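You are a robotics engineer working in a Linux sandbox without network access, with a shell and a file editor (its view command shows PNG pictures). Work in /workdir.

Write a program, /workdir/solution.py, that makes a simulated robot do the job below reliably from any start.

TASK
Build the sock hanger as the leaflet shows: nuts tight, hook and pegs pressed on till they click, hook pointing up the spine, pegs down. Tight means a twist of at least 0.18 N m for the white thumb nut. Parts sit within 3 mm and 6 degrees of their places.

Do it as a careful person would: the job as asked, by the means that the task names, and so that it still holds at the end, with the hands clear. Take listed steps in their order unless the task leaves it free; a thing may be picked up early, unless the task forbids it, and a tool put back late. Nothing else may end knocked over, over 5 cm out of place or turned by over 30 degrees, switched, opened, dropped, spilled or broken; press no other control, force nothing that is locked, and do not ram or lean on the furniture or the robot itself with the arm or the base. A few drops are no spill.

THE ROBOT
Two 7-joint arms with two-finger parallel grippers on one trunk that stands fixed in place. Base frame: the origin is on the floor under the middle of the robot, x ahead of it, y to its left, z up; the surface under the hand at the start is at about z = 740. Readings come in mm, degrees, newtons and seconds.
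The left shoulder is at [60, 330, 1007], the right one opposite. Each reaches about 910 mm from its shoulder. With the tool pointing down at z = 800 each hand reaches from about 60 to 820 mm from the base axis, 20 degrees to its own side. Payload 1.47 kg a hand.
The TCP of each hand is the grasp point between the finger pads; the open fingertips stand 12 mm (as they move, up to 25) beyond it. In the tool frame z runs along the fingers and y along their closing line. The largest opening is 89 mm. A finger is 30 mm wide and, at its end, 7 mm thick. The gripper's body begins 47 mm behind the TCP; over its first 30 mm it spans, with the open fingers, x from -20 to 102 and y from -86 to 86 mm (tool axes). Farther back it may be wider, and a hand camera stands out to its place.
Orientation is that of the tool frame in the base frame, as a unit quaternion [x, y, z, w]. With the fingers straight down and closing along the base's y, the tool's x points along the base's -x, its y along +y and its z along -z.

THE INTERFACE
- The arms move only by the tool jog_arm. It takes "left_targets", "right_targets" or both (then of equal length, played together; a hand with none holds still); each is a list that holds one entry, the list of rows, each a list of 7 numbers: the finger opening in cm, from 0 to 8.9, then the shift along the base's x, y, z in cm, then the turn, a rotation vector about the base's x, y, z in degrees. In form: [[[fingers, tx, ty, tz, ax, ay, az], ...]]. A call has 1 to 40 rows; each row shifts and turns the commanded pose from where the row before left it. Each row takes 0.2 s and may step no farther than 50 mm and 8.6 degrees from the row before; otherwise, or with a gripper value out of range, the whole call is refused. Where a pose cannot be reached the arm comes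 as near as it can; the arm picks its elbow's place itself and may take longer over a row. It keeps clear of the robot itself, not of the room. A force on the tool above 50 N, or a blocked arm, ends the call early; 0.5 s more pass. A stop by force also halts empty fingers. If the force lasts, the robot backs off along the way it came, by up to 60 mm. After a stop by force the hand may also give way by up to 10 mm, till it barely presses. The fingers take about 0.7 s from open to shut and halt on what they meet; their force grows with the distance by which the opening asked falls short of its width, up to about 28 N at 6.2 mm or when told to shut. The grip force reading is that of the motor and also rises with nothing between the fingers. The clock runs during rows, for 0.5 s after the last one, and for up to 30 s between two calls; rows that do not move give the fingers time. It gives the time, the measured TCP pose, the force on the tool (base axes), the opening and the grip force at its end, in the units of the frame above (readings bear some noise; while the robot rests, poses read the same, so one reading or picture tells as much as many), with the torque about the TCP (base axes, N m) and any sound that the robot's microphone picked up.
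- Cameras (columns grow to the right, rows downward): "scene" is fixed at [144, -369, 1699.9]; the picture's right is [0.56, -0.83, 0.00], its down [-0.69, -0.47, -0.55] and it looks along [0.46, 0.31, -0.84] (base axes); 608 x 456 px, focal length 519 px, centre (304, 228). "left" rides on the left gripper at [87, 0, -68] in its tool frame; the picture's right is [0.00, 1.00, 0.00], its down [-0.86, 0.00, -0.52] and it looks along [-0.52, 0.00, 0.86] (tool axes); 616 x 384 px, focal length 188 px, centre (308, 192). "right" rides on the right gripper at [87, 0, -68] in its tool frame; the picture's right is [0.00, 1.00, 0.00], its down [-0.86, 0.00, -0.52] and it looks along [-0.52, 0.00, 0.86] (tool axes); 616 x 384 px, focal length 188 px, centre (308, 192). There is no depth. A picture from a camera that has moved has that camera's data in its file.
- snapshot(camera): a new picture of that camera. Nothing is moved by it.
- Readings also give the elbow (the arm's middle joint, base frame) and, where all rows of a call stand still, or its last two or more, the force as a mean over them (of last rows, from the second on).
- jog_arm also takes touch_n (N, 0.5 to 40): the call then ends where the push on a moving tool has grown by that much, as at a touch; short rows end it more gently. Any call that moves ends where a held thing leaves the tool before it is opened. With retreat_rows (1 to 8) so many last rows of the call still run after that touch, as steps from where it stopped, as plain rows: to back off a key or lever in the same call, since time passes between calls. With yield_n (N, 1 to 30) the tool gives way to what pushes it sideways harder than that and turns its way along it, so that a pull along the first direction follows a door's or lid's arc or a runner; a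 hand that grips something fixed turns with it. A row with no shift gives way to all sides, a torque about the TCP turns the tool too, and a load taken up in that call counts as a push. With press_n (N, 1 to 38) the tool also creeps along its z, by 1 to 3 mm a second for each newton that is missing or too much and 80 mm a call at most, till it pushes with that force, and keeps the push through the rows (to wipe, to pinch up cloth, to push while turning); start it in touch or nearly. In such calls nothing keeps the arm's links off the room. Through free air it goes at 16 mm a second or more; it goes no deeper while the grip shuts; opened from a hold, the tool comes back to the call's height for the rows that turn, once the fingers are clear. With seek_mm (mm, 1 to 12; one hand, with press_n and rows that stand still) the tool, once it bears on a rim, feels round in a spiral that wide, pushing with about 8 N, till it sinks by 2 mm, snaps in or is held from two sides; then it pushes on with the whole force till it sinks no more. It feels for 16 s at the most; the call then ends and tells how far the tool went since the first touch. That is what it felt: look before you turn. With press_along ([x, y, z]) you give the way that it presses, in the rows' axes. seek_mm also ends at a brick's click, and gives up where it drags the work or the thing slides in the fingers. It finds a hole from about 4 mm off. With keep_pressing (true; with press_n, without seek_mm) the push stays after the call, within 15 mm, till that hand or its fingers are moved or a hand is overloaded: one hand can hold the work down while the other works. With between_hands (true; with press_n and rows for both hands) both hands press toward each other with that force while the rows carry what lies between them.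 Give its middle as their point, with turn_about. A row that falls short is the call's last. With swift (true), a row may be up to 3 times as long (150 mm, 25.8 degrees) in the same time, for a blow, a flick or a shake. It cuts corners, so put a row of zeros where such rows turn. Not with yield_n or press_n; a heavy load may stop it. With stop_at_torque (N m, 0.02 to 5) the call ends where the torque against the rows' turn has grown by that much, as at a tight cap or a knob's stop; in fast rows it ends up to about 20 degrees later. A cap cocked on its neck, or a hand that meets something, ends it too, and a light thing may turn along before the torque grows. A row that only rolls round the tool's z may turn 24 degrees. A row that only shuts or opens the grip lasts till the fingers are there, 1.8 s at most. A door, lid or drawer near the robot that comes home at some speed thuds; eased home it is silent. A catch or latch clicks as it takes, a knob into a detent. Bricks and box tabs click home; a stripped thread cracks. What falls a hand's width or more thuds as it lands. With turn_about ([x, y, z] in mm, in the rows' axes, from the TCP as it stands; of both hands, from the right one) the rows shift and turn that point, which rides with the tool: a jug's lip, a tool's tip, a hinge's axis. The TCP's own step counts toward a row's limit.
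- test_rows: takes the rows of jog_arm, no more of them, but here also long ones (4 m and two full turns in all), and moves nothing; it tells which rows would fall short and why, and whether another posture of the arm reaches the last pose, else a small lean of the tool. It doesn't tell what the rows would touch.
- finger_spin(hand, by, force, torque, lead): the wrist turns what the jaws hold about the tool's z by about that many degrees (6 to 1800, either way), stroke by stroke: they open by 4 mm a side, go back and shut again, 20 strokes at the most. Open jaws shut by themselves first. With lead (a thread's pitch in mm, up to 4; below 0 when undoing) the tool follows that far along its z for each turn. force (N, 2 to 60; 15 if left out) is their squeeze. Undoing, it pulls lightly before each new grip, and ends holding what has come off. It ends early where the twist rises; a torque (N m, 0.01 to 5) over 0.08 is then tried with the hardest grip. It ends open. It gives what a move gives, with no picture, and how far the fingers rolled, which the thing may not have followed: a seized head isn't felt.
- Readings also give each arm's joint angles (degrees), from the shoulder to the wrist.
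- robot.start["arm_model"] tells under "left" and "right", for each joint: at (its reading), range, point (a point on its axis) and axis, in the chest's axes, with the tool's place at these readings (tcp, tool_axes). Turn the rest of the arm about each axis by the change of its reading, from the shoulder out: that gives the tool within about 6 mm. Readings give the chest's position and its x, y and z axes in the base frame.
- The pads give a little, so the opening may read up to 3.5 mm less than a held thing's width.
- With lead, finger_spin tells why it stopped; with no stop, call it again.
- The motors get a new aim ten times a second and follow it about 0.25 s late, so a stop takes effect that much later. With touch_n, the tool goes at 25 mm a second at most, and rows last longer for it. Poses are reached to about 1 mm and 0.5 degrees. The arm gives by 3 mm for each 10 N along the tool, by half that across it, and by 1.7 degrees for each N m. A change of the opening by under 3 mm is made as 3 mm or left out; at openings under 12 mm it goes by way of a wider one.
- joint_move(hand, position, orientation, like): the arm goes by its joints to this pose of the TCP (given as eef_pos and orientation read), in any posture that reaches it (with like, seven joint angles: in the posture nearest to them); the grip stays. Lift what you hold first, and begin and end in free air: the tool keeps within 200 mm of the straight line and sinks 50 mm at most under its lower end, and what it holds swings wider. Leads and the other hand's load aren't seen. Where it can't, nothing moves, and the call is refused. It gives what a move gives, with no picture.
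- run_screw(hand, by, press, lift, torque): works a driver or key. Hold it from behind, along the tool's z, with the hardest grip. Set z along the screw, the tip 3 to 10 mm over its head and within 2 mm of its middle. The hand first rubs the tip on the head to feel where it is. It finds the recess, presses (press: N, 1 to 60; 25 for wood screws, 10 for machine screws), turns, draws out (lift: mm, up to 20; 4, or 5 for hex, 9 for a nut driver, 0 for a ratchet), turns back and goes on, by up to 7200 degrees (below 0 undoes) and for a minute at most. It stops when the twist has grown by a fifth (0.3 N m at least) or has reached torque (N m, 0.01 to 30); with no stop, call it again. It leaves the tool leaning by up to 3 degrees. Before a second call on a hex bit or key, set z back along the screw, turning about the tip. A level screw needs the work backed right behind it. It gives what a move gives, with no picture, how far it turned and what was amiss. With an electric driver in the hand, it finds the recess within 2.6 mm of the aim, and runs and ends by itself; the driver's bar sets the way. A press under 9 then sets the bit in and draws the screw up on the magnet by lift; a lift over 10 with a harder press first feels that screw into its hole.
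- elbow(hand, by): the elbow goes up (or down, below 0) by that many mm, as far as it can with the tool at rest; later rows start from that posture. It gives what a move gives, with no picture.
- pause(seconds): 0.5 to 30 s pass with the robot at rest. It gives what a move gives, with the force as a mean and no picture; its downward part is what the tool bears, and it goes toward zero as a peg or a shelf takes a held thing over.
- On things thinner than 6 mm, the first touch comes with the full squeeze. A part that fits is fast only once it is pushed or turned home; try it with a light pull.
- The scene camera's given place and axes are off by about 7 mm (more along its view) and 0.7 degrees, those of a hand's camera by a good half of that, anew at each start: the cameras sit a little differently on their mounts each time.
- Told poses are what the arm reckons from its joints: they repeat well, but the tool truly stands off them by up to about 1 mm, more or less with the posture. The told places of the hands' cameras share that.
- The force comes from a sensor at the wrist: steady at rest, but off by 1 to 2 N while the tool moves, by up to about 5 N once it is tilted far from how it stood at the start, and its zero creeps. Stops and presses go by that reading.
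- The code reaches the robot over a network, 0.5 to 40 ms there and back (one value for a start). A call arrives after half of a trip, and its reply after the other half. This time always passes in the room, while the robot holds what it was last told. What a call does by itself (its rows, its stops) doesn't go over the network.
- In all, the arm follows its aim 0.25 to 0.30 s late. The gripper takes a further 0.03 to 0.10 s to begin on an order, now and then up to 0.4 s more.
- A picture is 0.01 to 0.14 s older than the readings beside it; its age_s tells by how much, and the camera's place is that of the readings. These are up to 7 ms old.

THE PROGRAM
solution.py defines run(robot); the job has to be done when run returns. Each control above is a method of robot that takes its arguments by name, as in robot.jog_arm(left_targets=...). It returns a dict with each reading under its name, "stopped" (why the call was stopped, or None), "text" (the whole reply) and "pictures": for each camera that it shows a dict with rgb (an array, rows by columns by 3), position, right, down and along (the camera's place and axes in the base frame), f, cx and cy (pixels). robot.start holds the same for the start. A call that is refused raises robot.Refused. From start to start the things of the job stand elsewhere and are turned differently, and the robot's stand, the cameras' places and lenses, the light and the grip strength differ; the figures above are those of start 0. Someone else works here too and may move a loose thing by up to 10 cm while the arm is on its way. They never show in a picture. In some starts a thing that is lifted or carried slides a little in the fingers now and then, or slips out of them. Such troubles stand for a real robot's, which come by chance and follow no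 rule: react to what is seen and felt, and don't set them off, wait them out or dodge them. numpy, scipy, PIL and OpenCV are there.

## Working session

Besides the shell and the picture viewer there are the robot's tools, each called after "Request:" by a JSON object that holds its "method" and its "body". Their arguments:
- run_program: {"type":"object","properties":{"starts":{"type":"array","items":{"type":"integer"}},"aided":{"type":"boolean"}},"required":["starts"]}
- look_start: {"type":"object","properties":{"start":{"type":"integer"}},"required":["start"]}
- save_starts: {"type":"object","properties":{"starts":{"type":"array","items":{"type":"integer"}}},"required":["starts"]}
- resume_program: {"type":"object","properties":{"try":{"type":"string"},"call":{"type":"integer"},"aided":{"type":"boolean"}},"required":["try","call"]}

Start 0 reads:
t: 0.0
left_eef_pos: [382.3, 85.7, 1089.0]
left_orientation: [0.0, 1.0, 0.0, 0.0]
left_ft_force: [0.0, 0.0, 0.0]
left_torque: [0.0, 0.0, 0.0]
left_gripper_width: 88.7
left_grasp_force: 0.0
left_joint angles: [42.2, -14.4, -4.4, 111.9, -1.1, 82.4, -141.8]
left_elbow: [46.0, 348.0, 1304.1]
right_eef_pos: [446.3, -271.4, 1012.1]
right_orientation: [0.001, 1.0, 0.0, 0.0]
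right_ft_force: [0.0, 0.0, 0.0]
right_torque: [0.0, 0.0, 0.0]
right_gripper_width: 88.7
right_grasp_force: 0.1
right_joint angles: [83.9, -40.1, -58.6, 124.4, -33.8, 81.0, -141.5]
right_elbow: [87.1, -502.0, 1248.9]
chest position: [-0.2, 0.1, 1006.9]
chest axes: [[1.0, 0.0, 0.0], [0.0, 1.0, 0.0], [0.0, 0.0, 1.0]]
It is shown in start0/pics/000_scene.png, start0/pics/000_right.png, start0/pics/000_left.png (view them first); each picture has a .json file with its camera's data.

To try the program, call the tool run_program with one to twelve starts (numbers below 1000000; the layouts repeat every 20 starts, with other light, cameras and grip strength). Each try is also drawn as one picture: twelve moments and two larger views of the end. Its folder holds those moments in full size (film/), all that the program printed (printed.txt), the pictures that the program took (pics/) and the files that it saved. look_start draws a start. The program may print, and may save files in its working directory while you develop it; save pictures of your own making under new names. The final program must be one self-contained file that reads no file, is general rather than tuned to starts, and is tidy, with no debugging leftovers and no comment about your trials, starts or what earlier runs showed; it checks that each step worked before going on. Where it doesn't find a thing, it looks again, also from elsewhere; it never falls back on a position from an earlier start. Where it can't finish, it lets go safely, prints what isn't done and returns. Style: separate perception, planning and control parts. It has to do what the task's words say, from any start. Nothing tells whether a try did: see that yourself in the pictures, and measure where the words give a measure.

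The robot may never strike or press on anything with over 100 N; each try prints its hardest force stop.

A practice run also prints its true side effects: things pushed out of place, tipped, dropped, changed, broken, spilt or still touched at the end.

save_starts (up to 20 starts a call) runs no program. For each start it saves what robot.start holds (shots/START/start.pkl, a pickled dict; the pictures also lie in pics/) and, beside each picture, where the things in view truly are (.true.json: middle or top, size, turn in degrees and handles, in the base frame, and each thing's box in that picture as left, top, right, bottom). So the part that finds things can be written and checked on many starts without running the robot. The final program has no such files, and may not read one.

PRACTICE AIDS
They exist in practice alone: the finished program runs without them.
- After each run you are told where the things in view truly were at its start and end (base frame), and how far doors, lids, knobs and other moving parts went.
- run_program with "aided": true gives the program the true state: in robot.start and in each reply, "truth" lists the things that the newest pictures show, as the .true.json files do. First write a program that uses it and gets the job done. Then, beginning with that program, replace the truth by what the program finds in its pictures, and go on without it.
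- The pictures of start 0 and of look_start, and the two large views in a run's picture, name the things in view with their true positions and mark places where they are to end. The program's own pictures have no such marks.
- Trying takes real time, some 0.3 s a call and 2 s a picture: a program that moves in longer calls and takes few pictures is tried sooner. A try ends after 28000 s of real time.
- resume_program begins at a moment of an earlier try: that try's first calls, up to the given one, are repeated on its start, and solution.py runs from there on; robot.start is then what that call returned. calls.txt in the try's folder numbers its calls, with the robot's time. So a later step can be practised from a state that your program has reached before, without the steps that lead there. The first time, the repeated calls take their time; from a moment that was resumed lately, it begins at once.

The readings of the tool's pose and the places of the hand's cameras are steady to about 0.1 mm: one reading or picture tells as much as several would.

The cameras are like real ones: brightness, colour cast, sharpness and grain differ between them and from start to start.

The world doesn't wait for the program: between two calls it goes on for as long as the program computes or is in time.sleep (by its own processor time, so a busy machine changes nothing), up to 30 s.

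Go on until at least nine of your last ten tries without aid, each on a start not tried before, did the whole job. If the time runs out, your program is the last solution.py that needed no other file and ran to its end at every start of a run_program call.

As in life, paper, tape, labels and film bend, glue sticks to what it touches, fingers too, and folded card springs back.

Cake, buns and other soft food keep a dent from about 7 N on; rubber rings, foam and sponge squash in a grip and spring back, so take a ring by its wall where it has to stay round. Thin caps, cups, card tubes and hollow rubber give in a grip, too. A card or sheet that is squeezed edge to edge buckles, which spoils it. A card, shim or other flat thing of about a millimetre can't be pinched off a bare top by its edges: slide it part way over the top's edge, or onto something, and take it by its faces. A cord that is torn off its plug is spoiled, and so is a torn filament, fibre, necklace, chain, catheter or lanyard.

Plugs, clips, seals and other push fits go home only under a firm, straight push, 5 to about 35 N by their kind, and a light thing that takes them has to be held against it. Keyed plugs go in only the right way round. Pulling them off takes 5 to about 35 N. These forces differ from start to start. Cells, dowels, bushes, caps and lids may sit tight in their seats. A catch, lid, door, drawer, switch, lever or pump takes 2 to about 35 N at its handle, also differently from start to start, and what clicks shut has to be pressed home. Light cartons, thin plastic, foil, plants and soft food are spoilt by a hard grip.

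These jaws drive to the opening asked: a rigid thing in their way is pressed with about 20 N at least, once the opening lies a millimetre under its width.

```bash
cd /workdir; ls -laR . | head -50; cat start0/pics/*.json; nproc; free -g; python3 -c "import numpy, scipy, cv2, PIL; print(numpy.__version__, scipy.__version__, cv2.__version__, PIL.__version__)"
```

```text
.:
total 16
drwxr-xr-x  4 agent agent 4096 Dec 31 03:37 .
drwxr-xr-x 22 root  root  4096 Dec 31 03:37 ..
drwxr-xr-x  2 agent agent 4096 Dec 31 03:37 pics
drwxr-xr-x  3 agent agent 4096 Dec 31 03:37 start0

./pics:
total 8
drwxr-xr-x 2 agent agent 4096 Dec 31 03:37 .
drwxr-xr-x 4 agent agent 4096 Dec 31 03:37 ..

./start0:
total 12
drwxr-xr-x 3 agent agent 4096 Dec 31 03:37 .
drwxr-xr-x 4 agent agent 4096 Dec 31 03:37 ..
drwxr-xr-x 2 agent agent 4096 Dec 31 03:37 pics

./start0/pics:
total 984
drwxr-xr-x 2 agent agent   4096 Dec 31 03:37 .
drwxr-xr-x 3 agent agent   4096 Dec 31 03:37 ..
-rw-r--r-- 1 agent agent    189 Jan  1  1970 000_left.json
-rw-r--r-- 1 agent agent 288233 Jan  1  1970 000_left.png
-rw-r--r-- 1 agent agent    195 Jan  1  1970 000_right.json
-rw-r--r-- 1 agent agent 299383 Jan  1  1970 000_right.png
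-rw-r--r-- 1 agent agent    196 Jan  1  1970 000_scene.json
-rw-r--r-- 1 agent agent 390228 Jan  1  1970 000_scene.png
{"position": [294.8, 85.1, 1156.3], "right": [-0.0008, 1.0, -0.0014], "down": [0.856, 0.0014, 0.517], "along": [0.517, -0.0008, -0.856], "f": 187.9, "cx": 308.0, "cy": 192.0, "age_s": 0.02}{"position": [359.3, -271.4, 1080.0], "right": [0.0002, 1.0, -0.0005], "down": [0.8559, 0.0001, 0.5172], "along": [0.5172, -0.0004, -0.8559], "f": 187.9, "cx": 308.0, "cy": 192.0, "age_s": 0.023}{"position": [144.0, -369.0, 1699.9], "right": [0.5608, -0.828, 0.0], "down": [-0.6915, -0.4683, -0.5501], "along": [0.4554, 0.3085, -0.8351], "f": 519.3, "cx": 304.0, "cy": 228.0, "age_s": 0.021}2
               total        used        free      shared  buff/cache   available
Mem:               3           0           3           0           0           3
Swap:              0           0           0
2.3.5 1.16.1 4.12.0 12.3.0
```

View /workdir/start0/pics/000_scene.png

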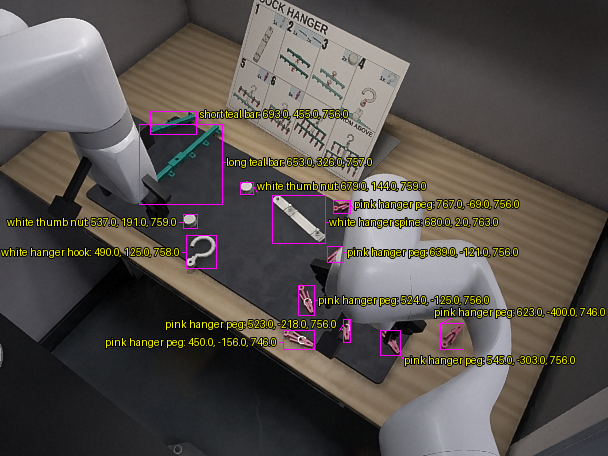

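View /workdir/start0/pics/000_right.png

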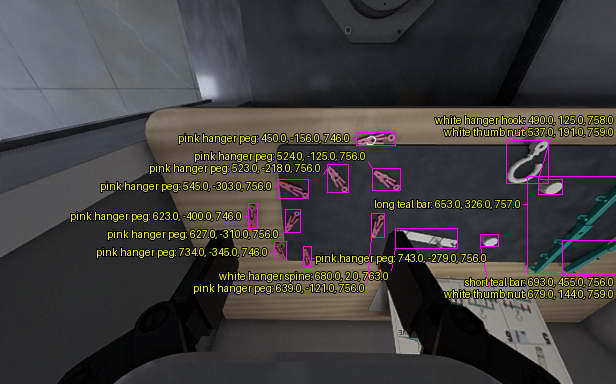

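View /workdir/start0/pics/000_left.png

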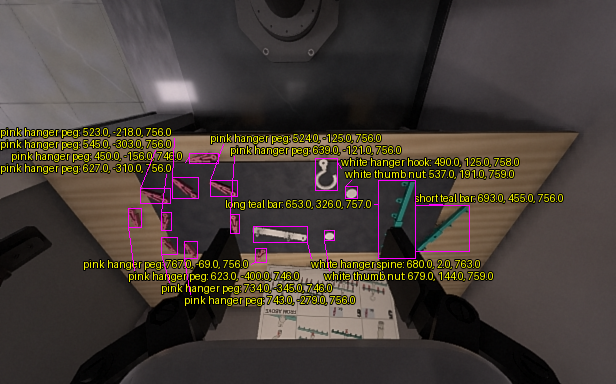

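Request:
{"method": "save_starts", "body": {"starts": [0,1,2,3,4,5,6,7,8,9,10,11,12,13,14,15,16,17,18,19]}}

```text
shots/0: start.pkl, pics/000_scene.true.json, pics/000_right.true.json, pics/000_left.true.json
shots/1: start.pkl, pics/000_scene.true.json, pics/000_right.true.json, pics/000_left.true.json
shots/2: start.pkl, pics/000_scene.true.json, pics/000_right.true.json, pics/000_left.true.json
shots/3: start.pkl, pics/000_scene.true.json, pics/000_right.true.json, pics/000_left.true.json
shots/4: start.pkl, pics/000_scene.true.json, pics/000_right.true.json, pics/000_left.true.json
shots/5: start.pkl, pics/000_scene.true.json, pics/000_right.true.json, pics/000_left.true.json
shots/6: start.pkl, pics/000_scene.true.json, pics/000_right.true.json, pics/000_left.true.json
shots/7: start.pkl, pics/000_scene.true.json, pics/000_right.true.json, pics/000_left.true.json
shots/8: start.pkl, pics/000_scene.true.json, pics/000_right.true.json, pics/000_left.true.json
shots/9: start.pkl, pics/000_scene.true.json, pics/000_right.true.json, pics/000_left.true.json
shots/10: start.pkl, pics/000_scene.true.json, pics/000_right.true.json, pics/000_left.true.json
shots/11: start.pkl, pics/000_scene.true.json, pics/000_right.true.json, pics/000_left.true.json
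shots/12: start.pkl, pics/000_scene.true.json, pics/000_right.true.json, pics/000_left.true.json
shots/13: start.pkl, pics/000_scene.true.json, pics/000_right.true.json, pics/000_left.true.json
shots/14: start.pkl, pics/000_scene.true.json, pics/000_right.true.json, pics/000_left.true.json
shots/15: start.pkl, pics/000_scene.true.json, pics/000_right.true.json, pics/000_left.true.json
shots/16: start.pkl, pics/000_scene.true.json, pics/000_right.true.json, pics/000_left.true.json
shots/17: start.pkl, pics/000_scene.true.json, pics/000_right.true.json, pics/000_left.true.json
shots/18: start.pkl, pics/000_scene.true.json, pics/000_right.true.json, pics/000_left.true.json
shots/19: start.pkl, pics/000_scene.true.json, pics/000_right.true.json, pics/000_left.true.json
```

```bash
cd /workdir; ls shots/0/pics; cat shots/0/pics/000_scene.true.json; echo; python3 -c "
import pickle
s=pickle.load(open('shots/0/start.pkl','rb'))
for k,v in s.items():
    if k=='pictures':
        for c,p in v.items(): print(c,{a:(b if a!='rgb' else b.shape) for a,b in p.items()})
    else: print(k,':',v)
"
```

```text
000_left.json
000_left.png
000_left.true.json
000_right.json
000_right.png
000_right.true.json
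000_scene.json
000_scene.png
000_scene.true.json
{"time_s": 0.0, "things": [{"name": "white hanger spine", "centre": [680.0, 2.0, 763.0], "size": [22.0, 156.0, 27.0], "yaw": -13.0, "tilt": 0, "foot_top_z": [750.0, 777.0], "box": [272, 195, 325, 243]}, {"name": "short teal bar", "centre": [693.0, 455.0, 756.0], "size": [228.0, 30.0, 14.0], "yaw": 148.0, "tilt": 5, "foot_top_z": [740.0, 772.0], "box": [150, 111, 196, 134]}, {"name": "long teal bar", "centre": [653.0, 326.0, 757.0], "size": [288.0, 30.0, 14.0], "yaw": -2.0, "tilt": 0, "foot_top_z": [750.0, 764.0], "box": [139, 124, 222, 204]}, {"name": "white thumb nut", "centre": [679.0, 144.0, 759.0], "size": [28.0, 27.0, 18.0], "yaw": 124.0, "tilt": 0, "foot_top_z": [750.0, 768.0], "box": [240, 182, 253, 194]}, {"name": "pink hanger peg", "centre": [767.0, -69.0, 756.0], "size": [19.0, 64.0, 12.0], "yaw": 58.0, "tilt": 0, "foot_top_z": [750.0, 762.0], "box": [333, 200, 350, 213]}, {"name": "pink hanger peg", "centre": [627.0, -310.0, 756.0], "size": [19.0, 64.0, 12.0], "yaw": 63.0, "tilt": 0, "foot_top_z": [750.0, 762.0]}, {"name": "pink hanger peg", "centre": [623.0, -400.0, 746.0], "size": [19.0, 64.0, 12.0], "yaw": 80.0, "tilt": 0, "foot_top_z": [740.0, 752.0], "box": [440, 323, 463, 349]}, {"name": "pink hanger peg", "centre": [734.0, -345.0, 746.0], "size": [19.0, 64.0, 12.0], "yaw": 106.0, "tilt": 0, "foot_top_z": [740.0, 752.0]}, {"name": "white thumb nut", "centre": [537.0, 191.0, 759.0], "size": [28.0, 27.0, 18.0], "yaw": -104.0, "tilt": 0, "foot_top_z": [750.0, 768.0], "box": [183, 214, 197, 228]}, {"name": "pink hanger peg", "centre": [639.0, -121.0, 756.0], "size": [19.0, 64.0, 12.0], "yaw": 84.0, "tilt": 0, "foot_top_z": [750.0, 762.0], "box": [327, 246, 343, 262]}, {"name": "pink hanger peg", "centre": [743.0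, -279.0, 756.0], "size": [19.0, 64.0, 12.0], "yaw": -84.0, "tilt": 0, "foot_top_z": [750.0, 762.0]}, {"name": "pink hanger peg", "centre": [450.0, -156.0, 746.0], "size": [19.0, 64.0, 12.0], "yaw": 8.0, "tilt": 0, "foot_top_z": [740.0, 752.0], "box": [283, 330, 314, 349]}, {"name": "pink hanger peg", "centre": [545.0, -303.0, 756.0], "size": [19.0, 64.0, 12.0], "yaw": -30.0, "tilt": 0, "foot_top_z": [750.0, 762.0], "box": [380, 330, 400, 355]}, {"name": "pink hanger peg", "centre": [524.0, -125.0, 756.0], "size": [19.0, 64.0, 12.0], "yaw": -34.0, "tilt": 0, "foot_top_z": [750.0, 762.0], "box": [298, 285, 314, 315]}, {"name": "pink hanger peg", "centre": [523.0, -218.0, 756.0], "size": [19.0, 64.0, 12.0], "yaw": -54.0, "tilt": 0, "foot_top_z": [750.0, 762.0], "box": [343, 319, 350, 342]}, {"name": "white hanger hook", "centre": [490.0, 125.0, 758.0], "size": [55.0, 83.0, 16.0], "yaw": -79.0, "tilt": 0, "foot_top_z": [750.0, 766.0], "box": [186, 235, 216, 268]}]}
stopped : None
text : t: 0.0
left_eef_pos: [382.3, 85.7, 1089.0]
left_orientation: [0.0, 1.0, 0.0, 0.0]
left_ft_force: [0.0, 0.0, 0.0]
left_torque: [0.0, 0.0, 0.0]
left_gripper_width: 88.7
left_grasp_force: 0.0
left_joint angles: [42.2, -14.4, -4.4, 111.9, -1.1, 82.4, -141.8]
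left_elbow: [46.0, 348.0, 1304.1]
right_eef_pos: [446.3, -271.4, 1012.1]
right_orientation: [0.001, 1.0, 0.0, 0.0]
right_ft_force: [0.0, 0.0, 0.0]
right_torque: [0.0, 0.0, 0.0]
right_gripper_width: 88.7
right_grasp_force: 0.1
right_joint angles: [83.9, -40.1, -58.6, 124.4, -33.8, 81.0, -141.5]
right_elbow: [87.1, -502.0, 1248.9]
chest position: [-0.2, 0.1, 1006.9]
chest axes: [[1.0, 0.0, 0.0], [0.0, 1.0, 0.0], [0.0, 0.0, 1.0]]
t : 0.0
left_eef_pos : [382.3, 85.7, 1089.0]
left_orientation : [0.0, 1.0, 0.0, 0.0]
left_ft_force : [0.0, 0.0, 0.0]
left_torque : [0.0, 0.0, 0.0]
left_gripper_width : 88.7
left_grasp_force : 0.0
left_joint angles : [42.2, -14.4, -4.4, 111.9, -1.1, 82.4, -141.8]
left_elbow : [46.0, 348.0, 1304.1]
right_eef_pos : [446.3, -271.4, 1012.1]
right_orientation : [0.001, 1.0, 0.0, 0.0]
right_ft_force : [0.0, 0.0, 0.0]
right_torque : [0.0, 0.0, 0.0]
right_gripper_width : 88.7
right_grasp_force : 0.1
right_joint angles : [83.9, -40.1, -58.6, 124.4, -33.8, 81.0, -141.5]
right_elbow : [87.1, -502.0, 1248.9]
chest position : [-0.2, 0.1, 1006.9]
chest axes : [[1.0, 0.0, 0.0], [0.0, 1.0, 0.0], [0.0, 0.0, 1.0]]
scene {'position': array([ 144. , -369. , 1699.9]), 'right': array([ 0.5608, -0.828 ,  0.    ]), 'down': array([-0.6915, -0.4683, -0.5501]), 'along': array([ 0.4554,  0.3085, -0.8351]), 'f': 519.3, 'cx': 304.0, 'cy': 228.0, 'age_s': 0.021, 'rgb': (456, 608, 3)}
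right {'position': array([ 359.3, -271.4, 1080. ]), 'right': array([ 2.e-04,  1.e+00, -5.e-04]), 'down': array([8.559e-01, 1.000e-04, 5.172e-01]), 'along': array([ 5.172e-01, -4.000e-04, -8.559e-01]), 'f': 187.9, 'cx': 308.0, 'cy': 192.0, 'age_s': 0.023, 'rgb': (384, 616, 3)}
left {'position': array([ 294.8,   85.1, 1156.3]), 'right': array([-8.0e-04,  1.0e+00, -1.4e-03]), 'down': array([0.856 , 0.0014, 0.517 ]), 'along': array([ 5.17e-01, -8.00e-04, -8.56e-01]), 'f': 187.9, 'cx': 308.0, 'cy': 192.0, 'age_s': 0.02, 'rgb': (384, 616, 3)}
arm_model : {'left': {'at': [42.25, -14.36, -4.36, 111.87, -1.09, 82.42, -141.82], 'range': [[-175.0, 175.0], [-116.0, 118.0], [-175.0, 175.0], [-3.0, 181.0], [-175.0, 175.0], [-95.0, 178.0], [-175.0, 175.0]], 'point': [[60.0, 330.0, 0.0], [60.0, 330.0, 0.0], [6.2, 378.8, 283.8], [46.4, 347.7, 296.8], [322.3, 132.7, 328.6], [322.3, 132.7, 328.6], [382.1, 85.7, 231.7]], 'axis': [[0.0, 0.0, -1.0], [0.6723, 0.7403, 0.0], [0.1836, -0.1667, -0.9688], [0.6159, 0.7876, -0.0188], [-0.7794, 0.6126, 0.1314], [0.618, 0.7862, -0.0001], [-0.0004, 0.0004, 1.0]], 'slides': [False, False, False, False, False, False, False], 'tcp': [382.1, 85.7, 81.9], 'tool_axes': [[-1.0, -0.0002, -0.0004], [-0.0002, 1.0, -0.0004], [0.0004, -0.0004, -1.0]]}, 'right': {'at': [83.88, -40.08, -58.62, 124.43, -33.81, 80.95, -141.52], 'range': [[-175.0, 175.0], [-116.0, 118.0], [-175.0, 175.0], [-3.0, 181.0], [-175.0, 175.0], [-95.0, 178.0], [-175.0, 175.0]], 'point': [[60.0, -330.0, 0.0], [60.0, -330.0, 0.0], [39.9, -517.6, 224.2], [86.7, -501.5, 241.8], [386.4, -318.9, 251.9], [386.4, -318.9, 251.9], [446.1, -271.6, 155.0]], 'axis': [[0.0, 0.0, 1.0], [-0.9943, 0.1065, 0.0], [-0.0686, -0.6401, 0.7652], [-0.4482, 0.705, 0.5496], [0.7739, 0.6138, -0.1562], [-0.6214, 0.7835, 0.0001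], [0.0008, 0.0008, -1.0]], 'slides': [False, False, False, False, False, False, False], 'tcp': [446.2, -271.4, 5.2], 'tool_axes': [[-1.0, 0.0011, -0.0008], [0.0011, 1.0, 0.0008], [0.0008, 0.0008, -1.0]]}}
```

```bash
cd /workdir; mkdir -p v; python3 -c "
from PIL import Image
im=Image.open('shots/0/pics/000_scene.png'); im.resize((1824,1368),Image.LANCZOS).save('v/a.png')
"
```

```text
(no output)
```

View /workdir/v/a.png

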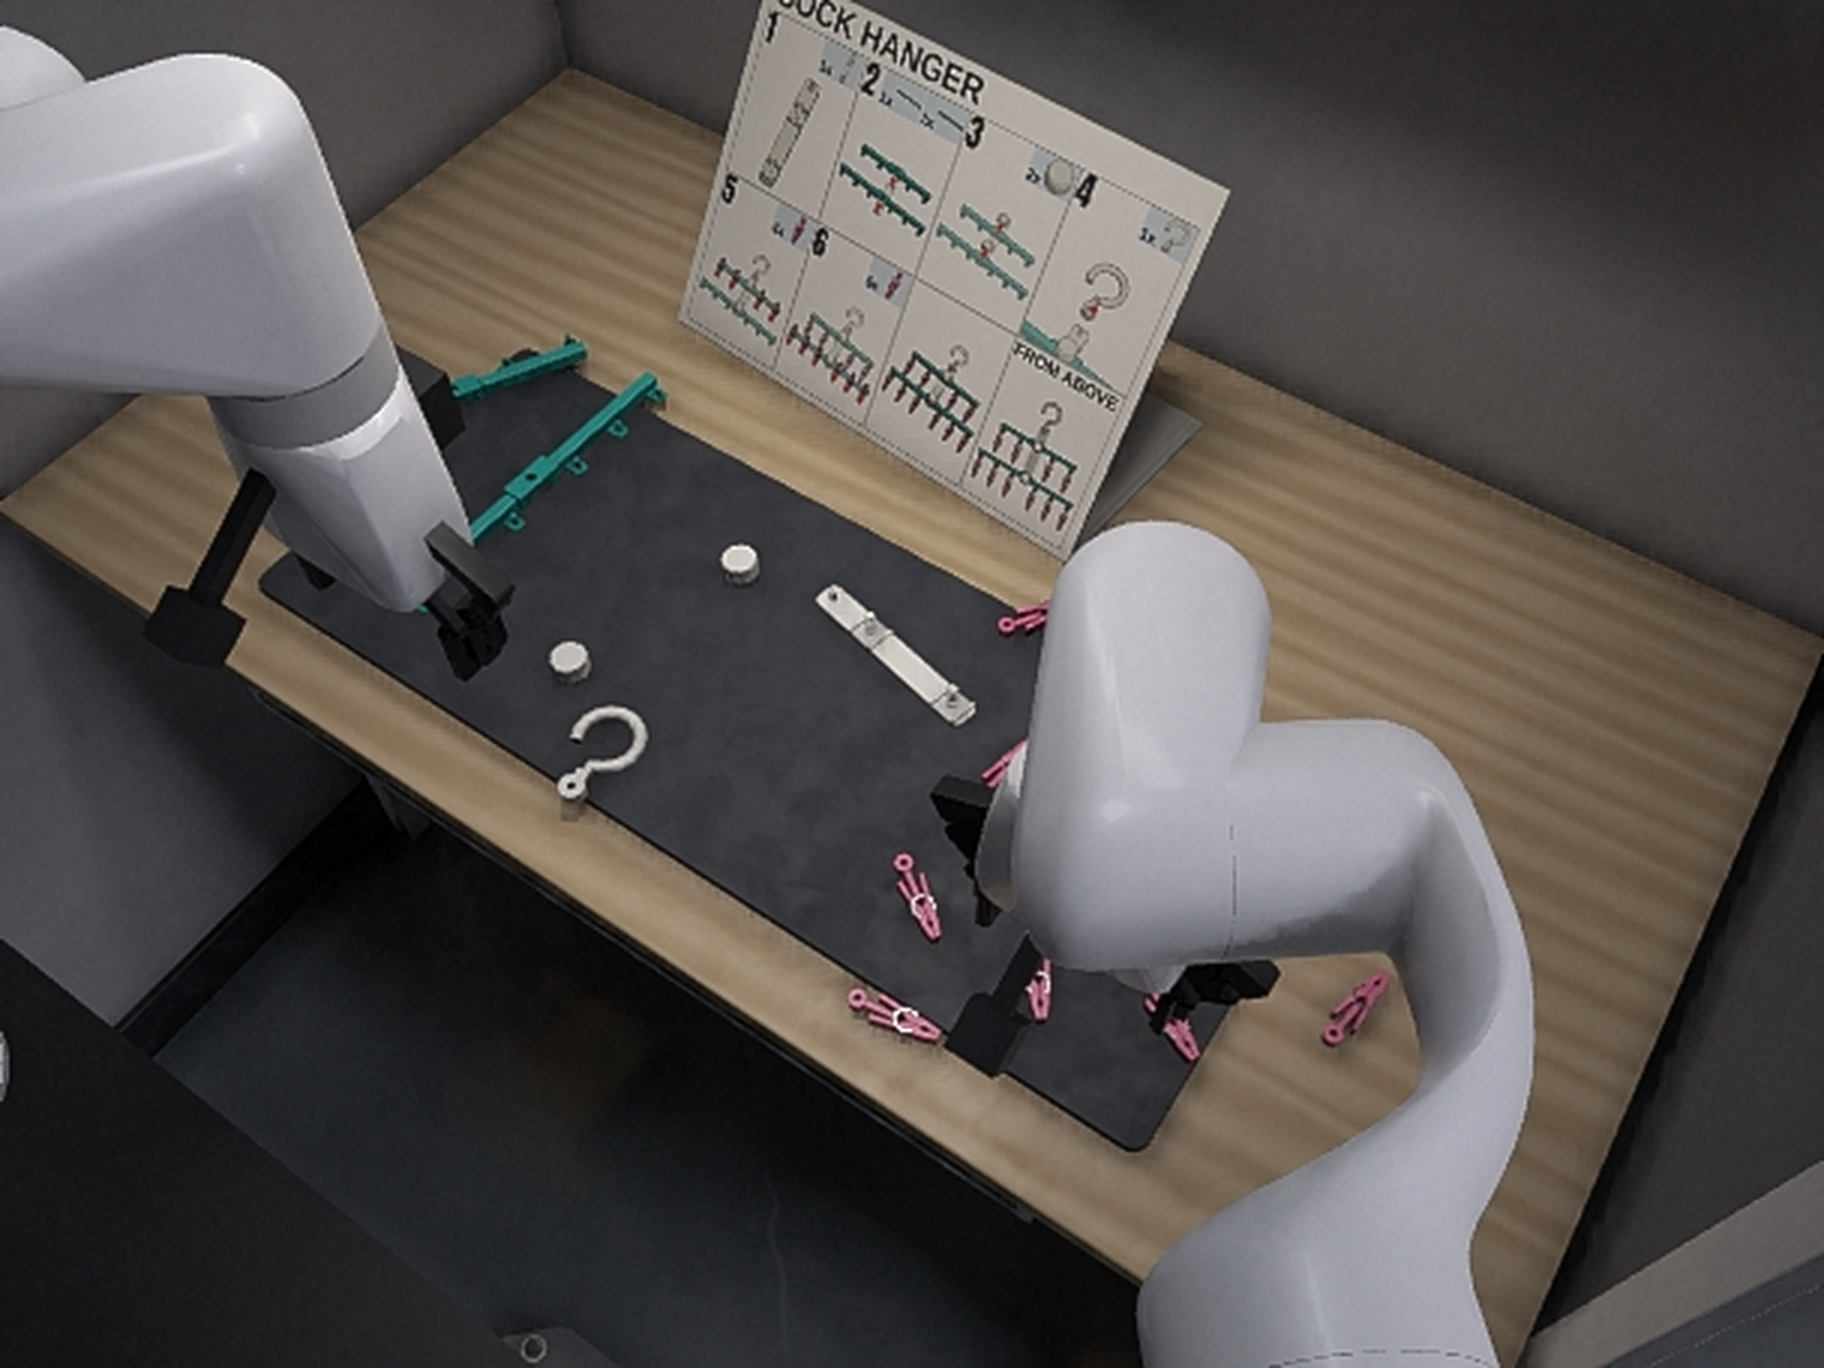

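```bash
cd /workdir; python3 -c "
from PIL import Image
for k in range(2):
    W=Image.new('RGB',(608*3,456*4))
    for i in range(12):
        n=k*12+i
        if n>=20: break
        W.paste(Image.open(f'shots/{n}/pics/000_scene.png'),((i%3)*608,(i//3)*456))
    W.save(f'v/all{k}.png')
"
python3 -c "
import json,pickle
for n in range(20):
    s=pickle.load(open(f'/workdir/shots/{n}/start.pkl','rb'))
    print('---',n,s['left_eef_pos'],s['right_eef_pos'],s['chest position'])
    seen={}
    for c in ['scene','left','right']:
        for t in json.load(open(f'/workdir/shots/{n}/pics/000_{c}.true.json'))['things']:
            seen[(t['name'],tuple(t['centre']))]=t
    pegs=[]
    for k,t in sorted(seen.items()):
        if 'peg' in t['name']: pegs.append((*[int(x) for x in t['centre']],int(t['yaw']),t['tilt']))
        else: print('  ',t['name'],t['centre'],t['size'],t['yaw'],t['tilt'])
    print('   pegs',len(pegs),pegs)
"
```

```text
--- 0 [382.3, 85.7, 1089.0] [446.3, -271.4, 1012.1] [-0.2, 0.1, 1006.9]
   long teal bar [653.0, 326.0, 757.0] [288.0, 30.0, 14.0] -2.0 0
   short teal bar [693.0, 455.0, 756.0] [228.0, 30.0, 14.0] 148.0 5
   white hanger hook [490.0, 125.0, 758.0] [55.0, 83.0, 16.0] -79.0 0
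   white hanger spine [680.0, 2.0, 763.0] [22.0, 156.0, 27.0] -13.0 0
   white thumb nut [537.0, 191.0, 759.0] [28.0, 27.0, 18.0] -104.0 0
   white thumb nut [679.0, 144.0, 759.0] [28.0, 27.0, 18.0] 124.0 0
   pegs 10 [(450, -156, 746, 8, 0), (523, -218, 756, -54, 0), (524, -125, 756, -34, 0), (545, -303, 756, -30, 0), (623, -400, 746, 80, 0), (627, -310, 756, 63, 0), (639, -121, 756, 84, 0), (734, -345, 746, 106, 0), (743, -279, 756, -84, 0), (767, -69, 756, 58, 0)]
--- 1 [462.0, 268.0, 999.9] [446.3, -123.1, 1010.7] [0.1, -0.1, 1006.9]
   long teal bar [706.0, 282.0, 757.0] [288.0, 30.0, 14.0] 92.0 0
   short teal bar [569.0, 458.0, 757.0] [228.0, 30.0, 14.0] -63.0 0
   white hanger hook [466.0, 100.0, 758.0] [55.0, 83.0, 16.0] 119.0 0
   white hanger spine [608.0, 177.0, 763.0] [22.0, 156.0, 27.0] -32.0 0
   white thumb nut [437.0, 235.0, 759.0] [28.0, 27.0, 18.0] -102.0 0
   white thumb nut [519.0, 298.0, 759.0] [28.0, 27.0, 18.0] 25.0 0
   pegs 10 [(390, -145, 748, -74, 90), (473, -37, 756, -90, 0), (499, -286, 746, 123, 0), (525, -169, 756, 8, 0), (554, -16, 756, 73, 0), (563, -100, 756, 93, 0), (655, -241, 752, 107, 31), (669, -141, 756, -90, 0), (669, -89, 756, -90, 0), (732, -73, 746, -177, 0)]
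--- 2 [441.5, 272.3, 1029.3] [424.9, -184.6, 1031.5] [-0.1, -0.1, 1006.8]
   long teal bar [565.0, 432.0, 757.0] [288.0, 30.0, 14.0] 0.0 0
   short teal bar [624.0, 529.0, 757.0] [228.0, 30.0, 14.0] 2.0 0
   white hanger hook [594.0, 314.0, 758.0] [55.0, 83.0, 16.0] 70.0 0
   white hanger spine [670.0, 76.0, 763.0] [22.0, 156.0, 27.0] -156.0 0
   white thumb nut [399.0, 91.0, 751.0] [28.0, 27.0, 18.0] 93.0 16
   white thumb nut [700.0, 232.0, 759.0] [28.0, 27.0, 18.0] 28.0 0
   pegs 10 [(395, -147, 750, -88, 8), (483, -231, 756, 167, 0), (484, -17, 756, -15, 0), (492, -137, 756, 81, 0), (526, -248, 750, 7, 8), (556, -107, 756, 12, 0), (559, -12, 756, 17, 0), (618, -272, 746, 121, 0), (653, -202, 756, 88, 0), (758, -82, 746, 150, 0)]
--- 3 [470.8, 194.8, 997.6] [412.9, -210.0, 1052.2] [0.1, 0.0, 1007.0]
   long teal bar [565.0, 332.0, 757.0] [288.0, 30.0, 14.0] 0.0 0
   short teal bar [590.0, 442.0, 757.0] [228.0, 30.0, 14.0] -147.0 0
   white hanger hook [662.0, 89.0, 758.0] [55.0, 83.0, 16.0] -114.0 0
   white hanger spine [622.0, -5.0, 763.0] [22.0, 156.0, 27.0] 75.0 0
   white thumb nut [389.0, 216.0, 749.0] [28.0, 27.0, 18.0] -135.0 0
   white thumb nut [512.0, 183.0, 759.0] [28.0, 27.0, 18.0] 70.0 0
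   pegs 10 [(414, -122, 756, -10, 0), (421, -235, 756, 84, 0), (451, -366, 746, -161, 0), (468, -271, 756, -93, 0), (514, -129, 756, -100, 0), (591, -301, 756, -125, 0), (633, -116, 756, -105, 0), (650, -241, 756, -96, 0), (700, -377, 746, -110, 0), (703, -151, 756, -166, 0)]
--- 4 [349.9, 175.5, 1096.1] [457.4, -71.9, 995.0] [-0.0, -0.0, 1006.8]
   long teal bar [613.0, 432.0, 757.0] [288.0, 30.0, 14.0] 1.0 0
   short teal bar [522.0, 524.0, 757.0] [228.0, 30.0, 14.0] 10.0 0
   white hanger hook [746.0, 266.0, 758.0] [55.0, 83.0, 16.0] -120.0 0
   white hanger spine [597.0, 296.0, 763.0] [22.0, 156.0, 27.0] -28.0 0
   white thumb nut [514.0, 84.0, 759.0] [28.0, 27.0, 18.0] 128.0 0
   white thumb nut [730.0, 149.0, 759.0] [28.0, 27.0, 18.0] -119.0 0
   pegs 10 [(468, -162, 756, 100, 0), (504, -29, 756, -82, 0), (536, -239, 754, -2, 16), (566, -133, 756, -12, 0), (634, -209, 756, 12, 0), (645, -19, 756, -69, 0), (723, -78, 756, -8, 0), (726, -288, 746, 107, 0), (727, -192, 756, -89, 0), (802, -119, 750, 78, 7)]
--- 5 [388.9, 43.3, 1066.4] [397.6, -385.5, 1092.0] [-0.1, 0.0, 1007.1]
   long teal bar [613.0, 235.0, 757.0] [288.0, 30.0, 14.0] 0.0 0
   short teal bar [563.0, 349.0, 756.0] [228.0, 30.0, 14.0] 28.0 5
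   white hanger hook [680.0, -37.0, 758.0] [55.0, 83.0, 16.0] -4.0 0
   white hanger spine [673.0, -128.0, 763.0] [22.0, 156.0, 27.0] 90.0 0
   white thumb nut [485.0, 24.0, 759.0] [28.0, 27.0, 18.0] 28.0 0
   white thumb nut [739.0, 52.0, 759.0] [28.0, 27.0, 18.0] 48.0 0
   pegs 10 [(503, -289, 756, -118, 0), (520, -224, 756, 111, 0), (570, -391, 756, -118, 0), (574, -516, 746, 8, 0), (588, -305, 756, -166, 0), (618, -234, 756, -90, 0), (647, -503, 746, 161, 0), (677, -330, 756, -162, 0), (746, -489, 746, 74, 0), (806, -327, 746, 107, 0)]
--- 6 [445.4, 127.0, 1061.1] [555.9, -341.3, 995.5] [0.0, -0.2, 1007.1]
   long teal bar [436.0, 252.0, 755.0] [288.0, 30.0, 14.0] 94.0 90
   short teal bar [613.0, 419.0, 757.0] [228.0, 30.0, 14.0] -24.0 0
   white hanger hook [553.0, -28.0, 758.0] [55.0, 83.0, 16.0] 79.0 0
   white hanger spine [678.0, 151.0, 763.0] [22.0, 156.0, 27.0] 26.0 0
   white thumb nut [543.0, 136.0, 759.0] [28.0, 27.0, 18.0] 130.0 0
   white thumb nut [702.0, 312.0, 759.0] [28.0, 27.0, 18.0] -107.0 0
   pegs 10 [(458, -119, 755, -116, 19), (486, -246, 756, 177, 0), (496, -394, 746, -94, 0), (539, -277, 756, -13, 0), (568, -119, 756, 9, 0), (616, -273, 756, 89, 0), (647, -142, 756, -63, 0), (701, -417, 746, -65, 0), (720, -204, 756, -173, 0), (766, -63, 756, 104, 0)]
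--- 7 [450.7, 104.7, 990.8] [414.5, -336.4, 1031.3] [-0.1, -0.1, 1007.0]
   long teal bar [565.0, 232.0, 757.0] [288.0, 30.0, 14.0] 0.0 0
   short teal bar [555.0, 357.0, 756.0] [228.0, 30.0, 14.0] -33.0 7
   white hanger hook [512.0, 43.0, 758.0] [55.0, 83.0, 16.0] -156.0 0
   white hanger spine [617.0, -94.0, 763.0] [22.0, 156.0, 27.0] 101.0 0
   white thumb nut [429.0, 29.0, 759.0] [28.0, 27.0, 18.0] 81.0 0
   white thumb nut [668.0, 13.0, 759.0] [28.0, 27.0, 18.0] -53.0 0
   pegs 10 [(428, -274, 756, -85, 0), (471, -485, 746, 129, 0), (473, -237, 756, -90, 0), (486, -341, 756, -10, 0), (586, -232, 756, 92, 0), (593, -343, 756, -173, 0), (650, -476, 746, 51, 0), (660, -349, 756, 76, 0), (669, -289, 756, -90, 0), (717, -210, 756, -90, 0)]
--- 8 [455.9, 192.8, 1041.8] [527.8, -209.7, 994.4] [0.1, -0.1, 1006.8]
   long teal bar [615.0, 332.0, 757.0] [288.0, 30.0, 14.0] 0.0 0
   short teal bar [542.0, 465.0, 754.0] [228.0, 30.0, 14.0] 165.0 10
   white hanger hook [666.0, 210.0, 758.0] [55.0, 83.0, 16.0] -179.0 0
   white hanger spine [649.0, 96.0, 763.0] [22.0, 156.0, 27.0] 123.0 0
   white thumb nut [533.0, 5.0, 759.0] [28.0, 27.0, 18.0] -135.0 0
   white thumb nut [546.0, 255.0, 759.0] [28.0, 27.0, 18.0] 22.0 0
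   pegs 10 [(495, -293, 756, -171, 0), (523, -113, 756, 77, 0), (582, -398, 746, -74, 0), (621, -241, 756, -90, 0), (643, -183, 756, -117, 0), (643, -112, 756, 3, 0), (671, -330, 756, 98, 0), (714, -398, 746, -61, 0), (753, -218, 756, 18, 0), (765, -128, 756, -111, 0)]
--- 9 [465.5, 261.8, 1012.5] [439.5, -144.5, 1007.4] [0.1, 0.1, 1006.9]
   long teal bar [608.0, 375.0, 757.0] [288.0, 30.0, 14.0] 1.0 0
   short teal bar [619.0, 484.0, 757.0] [228.0, 30.0, 14.0] 174.0 0
   white hanger hook [723.0, 149.0, 758.0] [55.0, 83.0, 16.0] 66.0 0
   white hanger spine [534.0, 98.0, 763.0] [22.0, 156.0, 27.0] 119.0 0
   white thumb nut [594.0, 247.0, 759.0] [28.0, 27.0, 18.0] 141.0 0
   white thumb nut [603.0, 299.0, 759.0] [28.0, 27.0, 18.0] -85.0 0
   pegs 10 [(435, -177, 748, -54, 90), (526, -290, 756, -160, 0), (527, -69, 756, -55, 0), (537, -204, 756, 34, 0), (586, -80, 756, -2, 0), (607, -309, 748, 0, 90), (623, -197, 756, 54, 0), (647, -103, 756, 0, 0), (712, -263, 756, -50, 0), (862, -142, 746, 149, 0)]
--- 10 [450.5, 105.7, 1023.7] [374.5, -272.4, 1065.8] [0.1, 0.0, 1007.1]
   long teal bar [503.0, 281.0, 757.0] [288.0, 30.0, 14.0] 0.0 0
   short teal bar [509.0, 410.0, 754.0] [228.0, 30.0, 14.0] 10.0 14
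   white hanger hook [644.0, 173.0, 758.0] [55.0, 83.0, 16.0] 82.0 0
   white hanger spine [608.0, -90.0, 763.0] [22.0, 156.0, 27.0] 61.0 0
   white thumb nut [368.0, -5.0, 759.0] [28.0, 27.0, 18.0] 87.0 0
   white thumb nut [383.0, 165.0, 759.0] [28.0, 27.0, 18.0] -169.0 0
   pegs 10 [(335, -296, 746, 155, 0), (345, -181, 748, -98, 90), (415, -292, 756, 129, 0), (477, -192, 756, 168, 0), (485, -460, 746, 18, 0), (559, -305, 756, -72, 0), (627, -294, 756, -21, 0), (632, -456, 746, 167, 0), (650, -223, 756, -113, 0), (793, -222, 746, -72, 0)]
--- 11 [370.6, 277.6, 1096.4] [451.0, -103.7, 994.3] [-0.1, 0.1, 1007.3]
   long teal bar [565.0, 432.0, 757.0] [288.0, 30.0, 14.0] 0.0 0
   short teal bar [565.0, 497.0, 757.0] [228.0, 30.0, 14.0] 0.0 0
   white hanger hook [701.0, 311.0, 758.0] [55.0, 83.0, 16.0] 37.0 0
   white hanger spine [542.0, 230.0, 763.0] [22.0, 156.0, 27.0] -5.0 0
   white thumb nut [401.0, 389.0, 753.0] [28.0, 27.0, 18.0] 89.0 50
   white thumb nut [450.0, 241.0, 759.0] [28.0, 27.0, 18.0] -123.0 0
   pegs 10 [(395, -121, 750, -90, 8), (444, -14, 756, 134, 0), (476, -122, 756, 11, 0), (571, -37, 756, -90, 0), (587, -271, 746, -101, 0), (669, -89, 756, -90, 0), (673, -130, 756, 82, 0), (689, -227, 756, 89, 0), (702, -297, 746, 151, 0), (750, -34, 746, -12, 0)]
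--- 12 [455.5, 85.8, 987.8] [391.0, -247.9, 1065.9] [-0.1, 0.3, 1006.9]
   long teal bar [565.0, 332.0, 757.0] [288.0, 30.0, 14.0] 0.0 0
   short teal bar [504.0, 453.0, 756.0] [228.0, 30.0, 14.0] 34.0 7
   white hanger hook [585.0, 138.0, 758.0] [55.0, 83.0, 16.0] 3.0 0
   white hanger spine [610.0, -45.0, 763.0] [22.0, 156.0, 27.0] 81.0 0
   white thumb nut [566.0, 243.0, 759.0] [28.0, 27.0, 18.0] -16.0 0
   white thumb nut [644.0, 15.0, 759.0] [28.0, 27.0, 18.0] 136.0 0
   pegs 10 [(398, -232, 752, 108, 18), (430, -289, 756, -119, 0), (473, -137, 756, -90, 0), (524, -346, 751, -145, 19), (554, -118, 756, -134, 0), (563, -232, 756, -14, 0), (597, -395, 746, 129, 0), (666, -225, 756, -171, 0), (672, -351, 750, 43, 9), (742, -171, 751, -95, 14)]
--- 13 [445.9, 124.4, 1046.4] [379.5, -264.3, 1066.5] [-0.0, 0.2, 1007.0]
   long teal bar [620.0, 291.0, 757.0] [288.0, 30.0, 14.0] -1.0 0
   short teal bar [621.0, 356.0, 757.0] [228.0, 30.0, 14.0] -1.0 0
   white hanger hook [699.0, 139.0, 758.0] [55.0, 83.0, 16.0] -97.0 0
   white hanger spine [591.0, -23.0, 763.0] [22.0, 156.0, 27.0] 100.0 0
   white thumb nut [533.0, 86.0, 759.0] [28.0, 27.0, 18.0] -137.0 0
   white thumb nut [582.0, 144.0, 759.0] [28.0, 27.0, 18.0] 106.0 0
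   pegs 10 [(465, -249, 756, 139, 0), (476, -317, 756, 86, 0), (501, -172, 756, -138, 0), (550, -298, 756, -150, 0), (558, -450, 746, 84, 0), (621, -179, 756, -91, 0), (672, -443, 746, 161, 0), (708, -267, 756, -177, 0), (740, -430, 746, -25, 0), (887, -321, 746, 154, 0)]
--- 14 [410.8, 212.9, 1029.6] [412.6, -210.4, 1049.1] [0.1, -0.1, 1006.8]
   long teal bar [465.0, 332.0, 757.0] [288.0, 30.0, 14.0] 0.0 0
   short teal bar [543.0, 434.0, 757.0] [228.0, 30.0, 14.0] 12.0 0
   white hanger hook [468.0, 174.0, 758.0] [55.0, 83.0, 16.0] 63.0 0
   white hanger spine [605.0, 182.0, 763.0] [22.0, 156.0, 27.0] 1.0 0
   white thumb nut [315.0, 276.0, 759.0] [28.0, 27.0, 18.0] 31.0 0
   white thumb nut [365.0, 212.0, 759.0] [28.0, 27.0, 18.0] 36.0 0
   pegs 10 [(297, -304, 748, -90, 90), (313, -127, 756, -176, 0), (369, -243, 756, -35, 0), (372, -321, 756, -34, 0), (452, -405, 746, 39, 0), (464, -190, 756, -92, 0), (483, -120, 756, 149, 0), (600, -296, 756, 147, 0), (602, -387, 746, 107, 0), (698, -282, 746, 43, 0)]
--- 15 [425.1, 182.6, 1074.9] [437.6, -152.8, 1012.0] [0.1, 0.0, 1007.0]
   long teal bar [565.0, 432.0, 757.0] [288.0, 30.0, 14.0] 0.0 0
   short teal bar [538.0, 541.0, 757.0] [228.0, 30.0, 14.0] -20.0 0
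   white hanger hook [429.0, 256.0, 758.0] [55.0, 83.0, 16.0] 122.0 0
   white hanger spine [666.0, 134.0, 763.0] [22.0, 156.0, 27.0] -114.0 0
   white thumb nut [414.0, 91.0, 759.0] [28.0, 27.0, 18.0] -166.0 0
   white thumb nut [639.0, 239.0, 759.0] [28.0, 27.0, 18.0] -94.0 0
   pegs 10 [(397, -105, 748, -103, 90), (436, -178, 756, -167, 0), (480, -21, 756, 14, 0), (517, -248, 746, -82, 0), (571, -37, 756, -90, 0), (578, -232, 756, -26, 21), (661, -157, 756, -19, 0), (669, -89, 756, -90, 0), (671, -248, 751, -38, 24), (729, 17, 752, -14, 32)]
--- 16 [456.8, 69.9, 998.5] [362.0, -288.6, 1092.1] [-0.1, -0.1, 1006.9]
   long teal bar [581.0, 242.0, 757.0] [288.0, 30.0, 14.0] 0.0 0
   short teal bar [581.0, 307.0, 757.0] [228.0, 30.0, 14.0] 0.0 0
   white hanger hook [654.0, 130.0, 758.0] [55.0, 83.0, 16.0] 166.0 0
   white hanger spine [570.0, -148.0, 763.0] [22.0, 156.0, 27.0] 66.0 0
   white thumb nut [488.0, 18.0, 759.0] [28.0, 27.0, 18.0] -118.0 0
   white thumb nut [601.0, 11.0, 759.0] [28.0, 27.0, 18.0] -72.0 0
   pegs 10 [(484, -226, 756, -90, 0), (487, -338, 756, -93, 0), (488, -378, 756, -99, 0), (499, -439, 748, 27, 90), (564, -401, 756, -1, 0), (582, -227, 756, -90, 0), (601, -412, 756, -8, 0), (661, -494, 746, -152, 0), (680, -228, 756, -90, 0), (696, -380, 756, 96, 0)]
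--- 17 [445.5, 268.7, 1070.9] [428.4, -174.8, 999.0] [0.1, 0.0, 1007.0]
   long teal bar [465.0, 432.0, 757.0] [288.0, 30.0, 14.0] 0.0 0
   short teal bar [414.0, 531.0, 757.0] [228.0, 30.0, 14.0] 18.0 0
   white hanger hook [516.0, 85.0, 758.0] [55.0, 83.0, 16.0] 132.0 0
   white hanger spine [438.0, 252.0, 763.0] [22.0, 156.0, 27.0] -179.0 0
   white thumb nut [332.0, 147.0, 759.0] [28.0, 27.0, 18.0] 30.0 0
   white thumb nut [350.0, 242.0, 759.0] [28.0, 27.0, 18.0] 163.0 0
   pegs 10 [(309, -133, 756, -63, 20), (313, -36, 756, -5, 0), (387, -217, 756, 22, 0), (391, -126, 756, -100, 0), (421, -20, 756, -97, 0), (472, -286, 746, -37, 0), (521, -173, 756, 91, 0), (528, -224, 756, -91, 0), (576, -321, 746, -133, 0), (615, 201, 756, 44, 0)]
--- 18 [458.0, 65.3, 1011.6] [459.5, -403.5, 989.9] [0.1, 0.1, 1007.1]
   long teal bar [565.0, 232.0, 757.0] [288.0, 30.0, 14.0] 0.0 0
   short teal bar [523.0, 298.0, 757.0] [228.0, 30.0, 14.0] -177.0 0
   white hanger hook [586.0, -117.0, 758.0] [55.0, 83.0, 16.0] 68.0 0
   white hanger spine [440.0, -6.0, 763.0] [22.0, 156.0, 27.0] -8.0 0
   white thumb nut [566.0, -22.0, 759.0] [28.0, 27.0, 18.0] -22.0 0
   white thumb nut [630.0, 24.0, 759.0] [28.0, 27.0, 18.0] 33.0 0
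   pegs 10 [(391, -237, 751, 97, 15), (415, -344, 756, 21, 0), (495, -440, 754, -4, 15), (499, -214, 756, 1, 0), (568, -254, 756, -56, 0), (571, -512, 746, 61, 0), (631, -306, 756, -91, 0), (665, -504, 746, -177, 0), (687, -397, 756, 106, 0), (705, -212, 756, 64, 0)]
--- 19 [441.9, 263.1, 1011.9] [427.0, -177.9, 1062.6] [0.1, -0.1, 1007.1]
   long teal bar [625.0, 392.0, 757.0] [288.0, 30.0, 14.0] -1.0 0
   short teal bar [715.0, 507.0, 756.0] [228.0, 30.0, 14.0] 25.0 5
   white hanger hook [553.0, 28.0, 758.0] [55.0, 83.0, 16.0] -12.0 0
   white hanger spine [736.0, 257.0, 763.0] [22.0, 156.0, 27.0] 44.0 0
   white thumb nut [456.0, 295.0, 751.0] [28.0, 27.0, 18.0] -146.0 16
   white thumb nut [521.0, 262.0, 759.0] [28.0, 27.0, 18.0] 134.0 0
   pegs 10 [(499, -70, 756, -95, 0), (517, -257, 756, 168, 0), (560, -359, 746, 26, 0), (608, -118, 756, 85, 0), (618, -162, 756, 87, 0), (624, -77, 756, -91, 0), (633, -338, 746, 5, 0), (720, -183, 756, -91, 0), (721, -131, 756, -91, 0), (769, -68, 756, 24, 0)]
```

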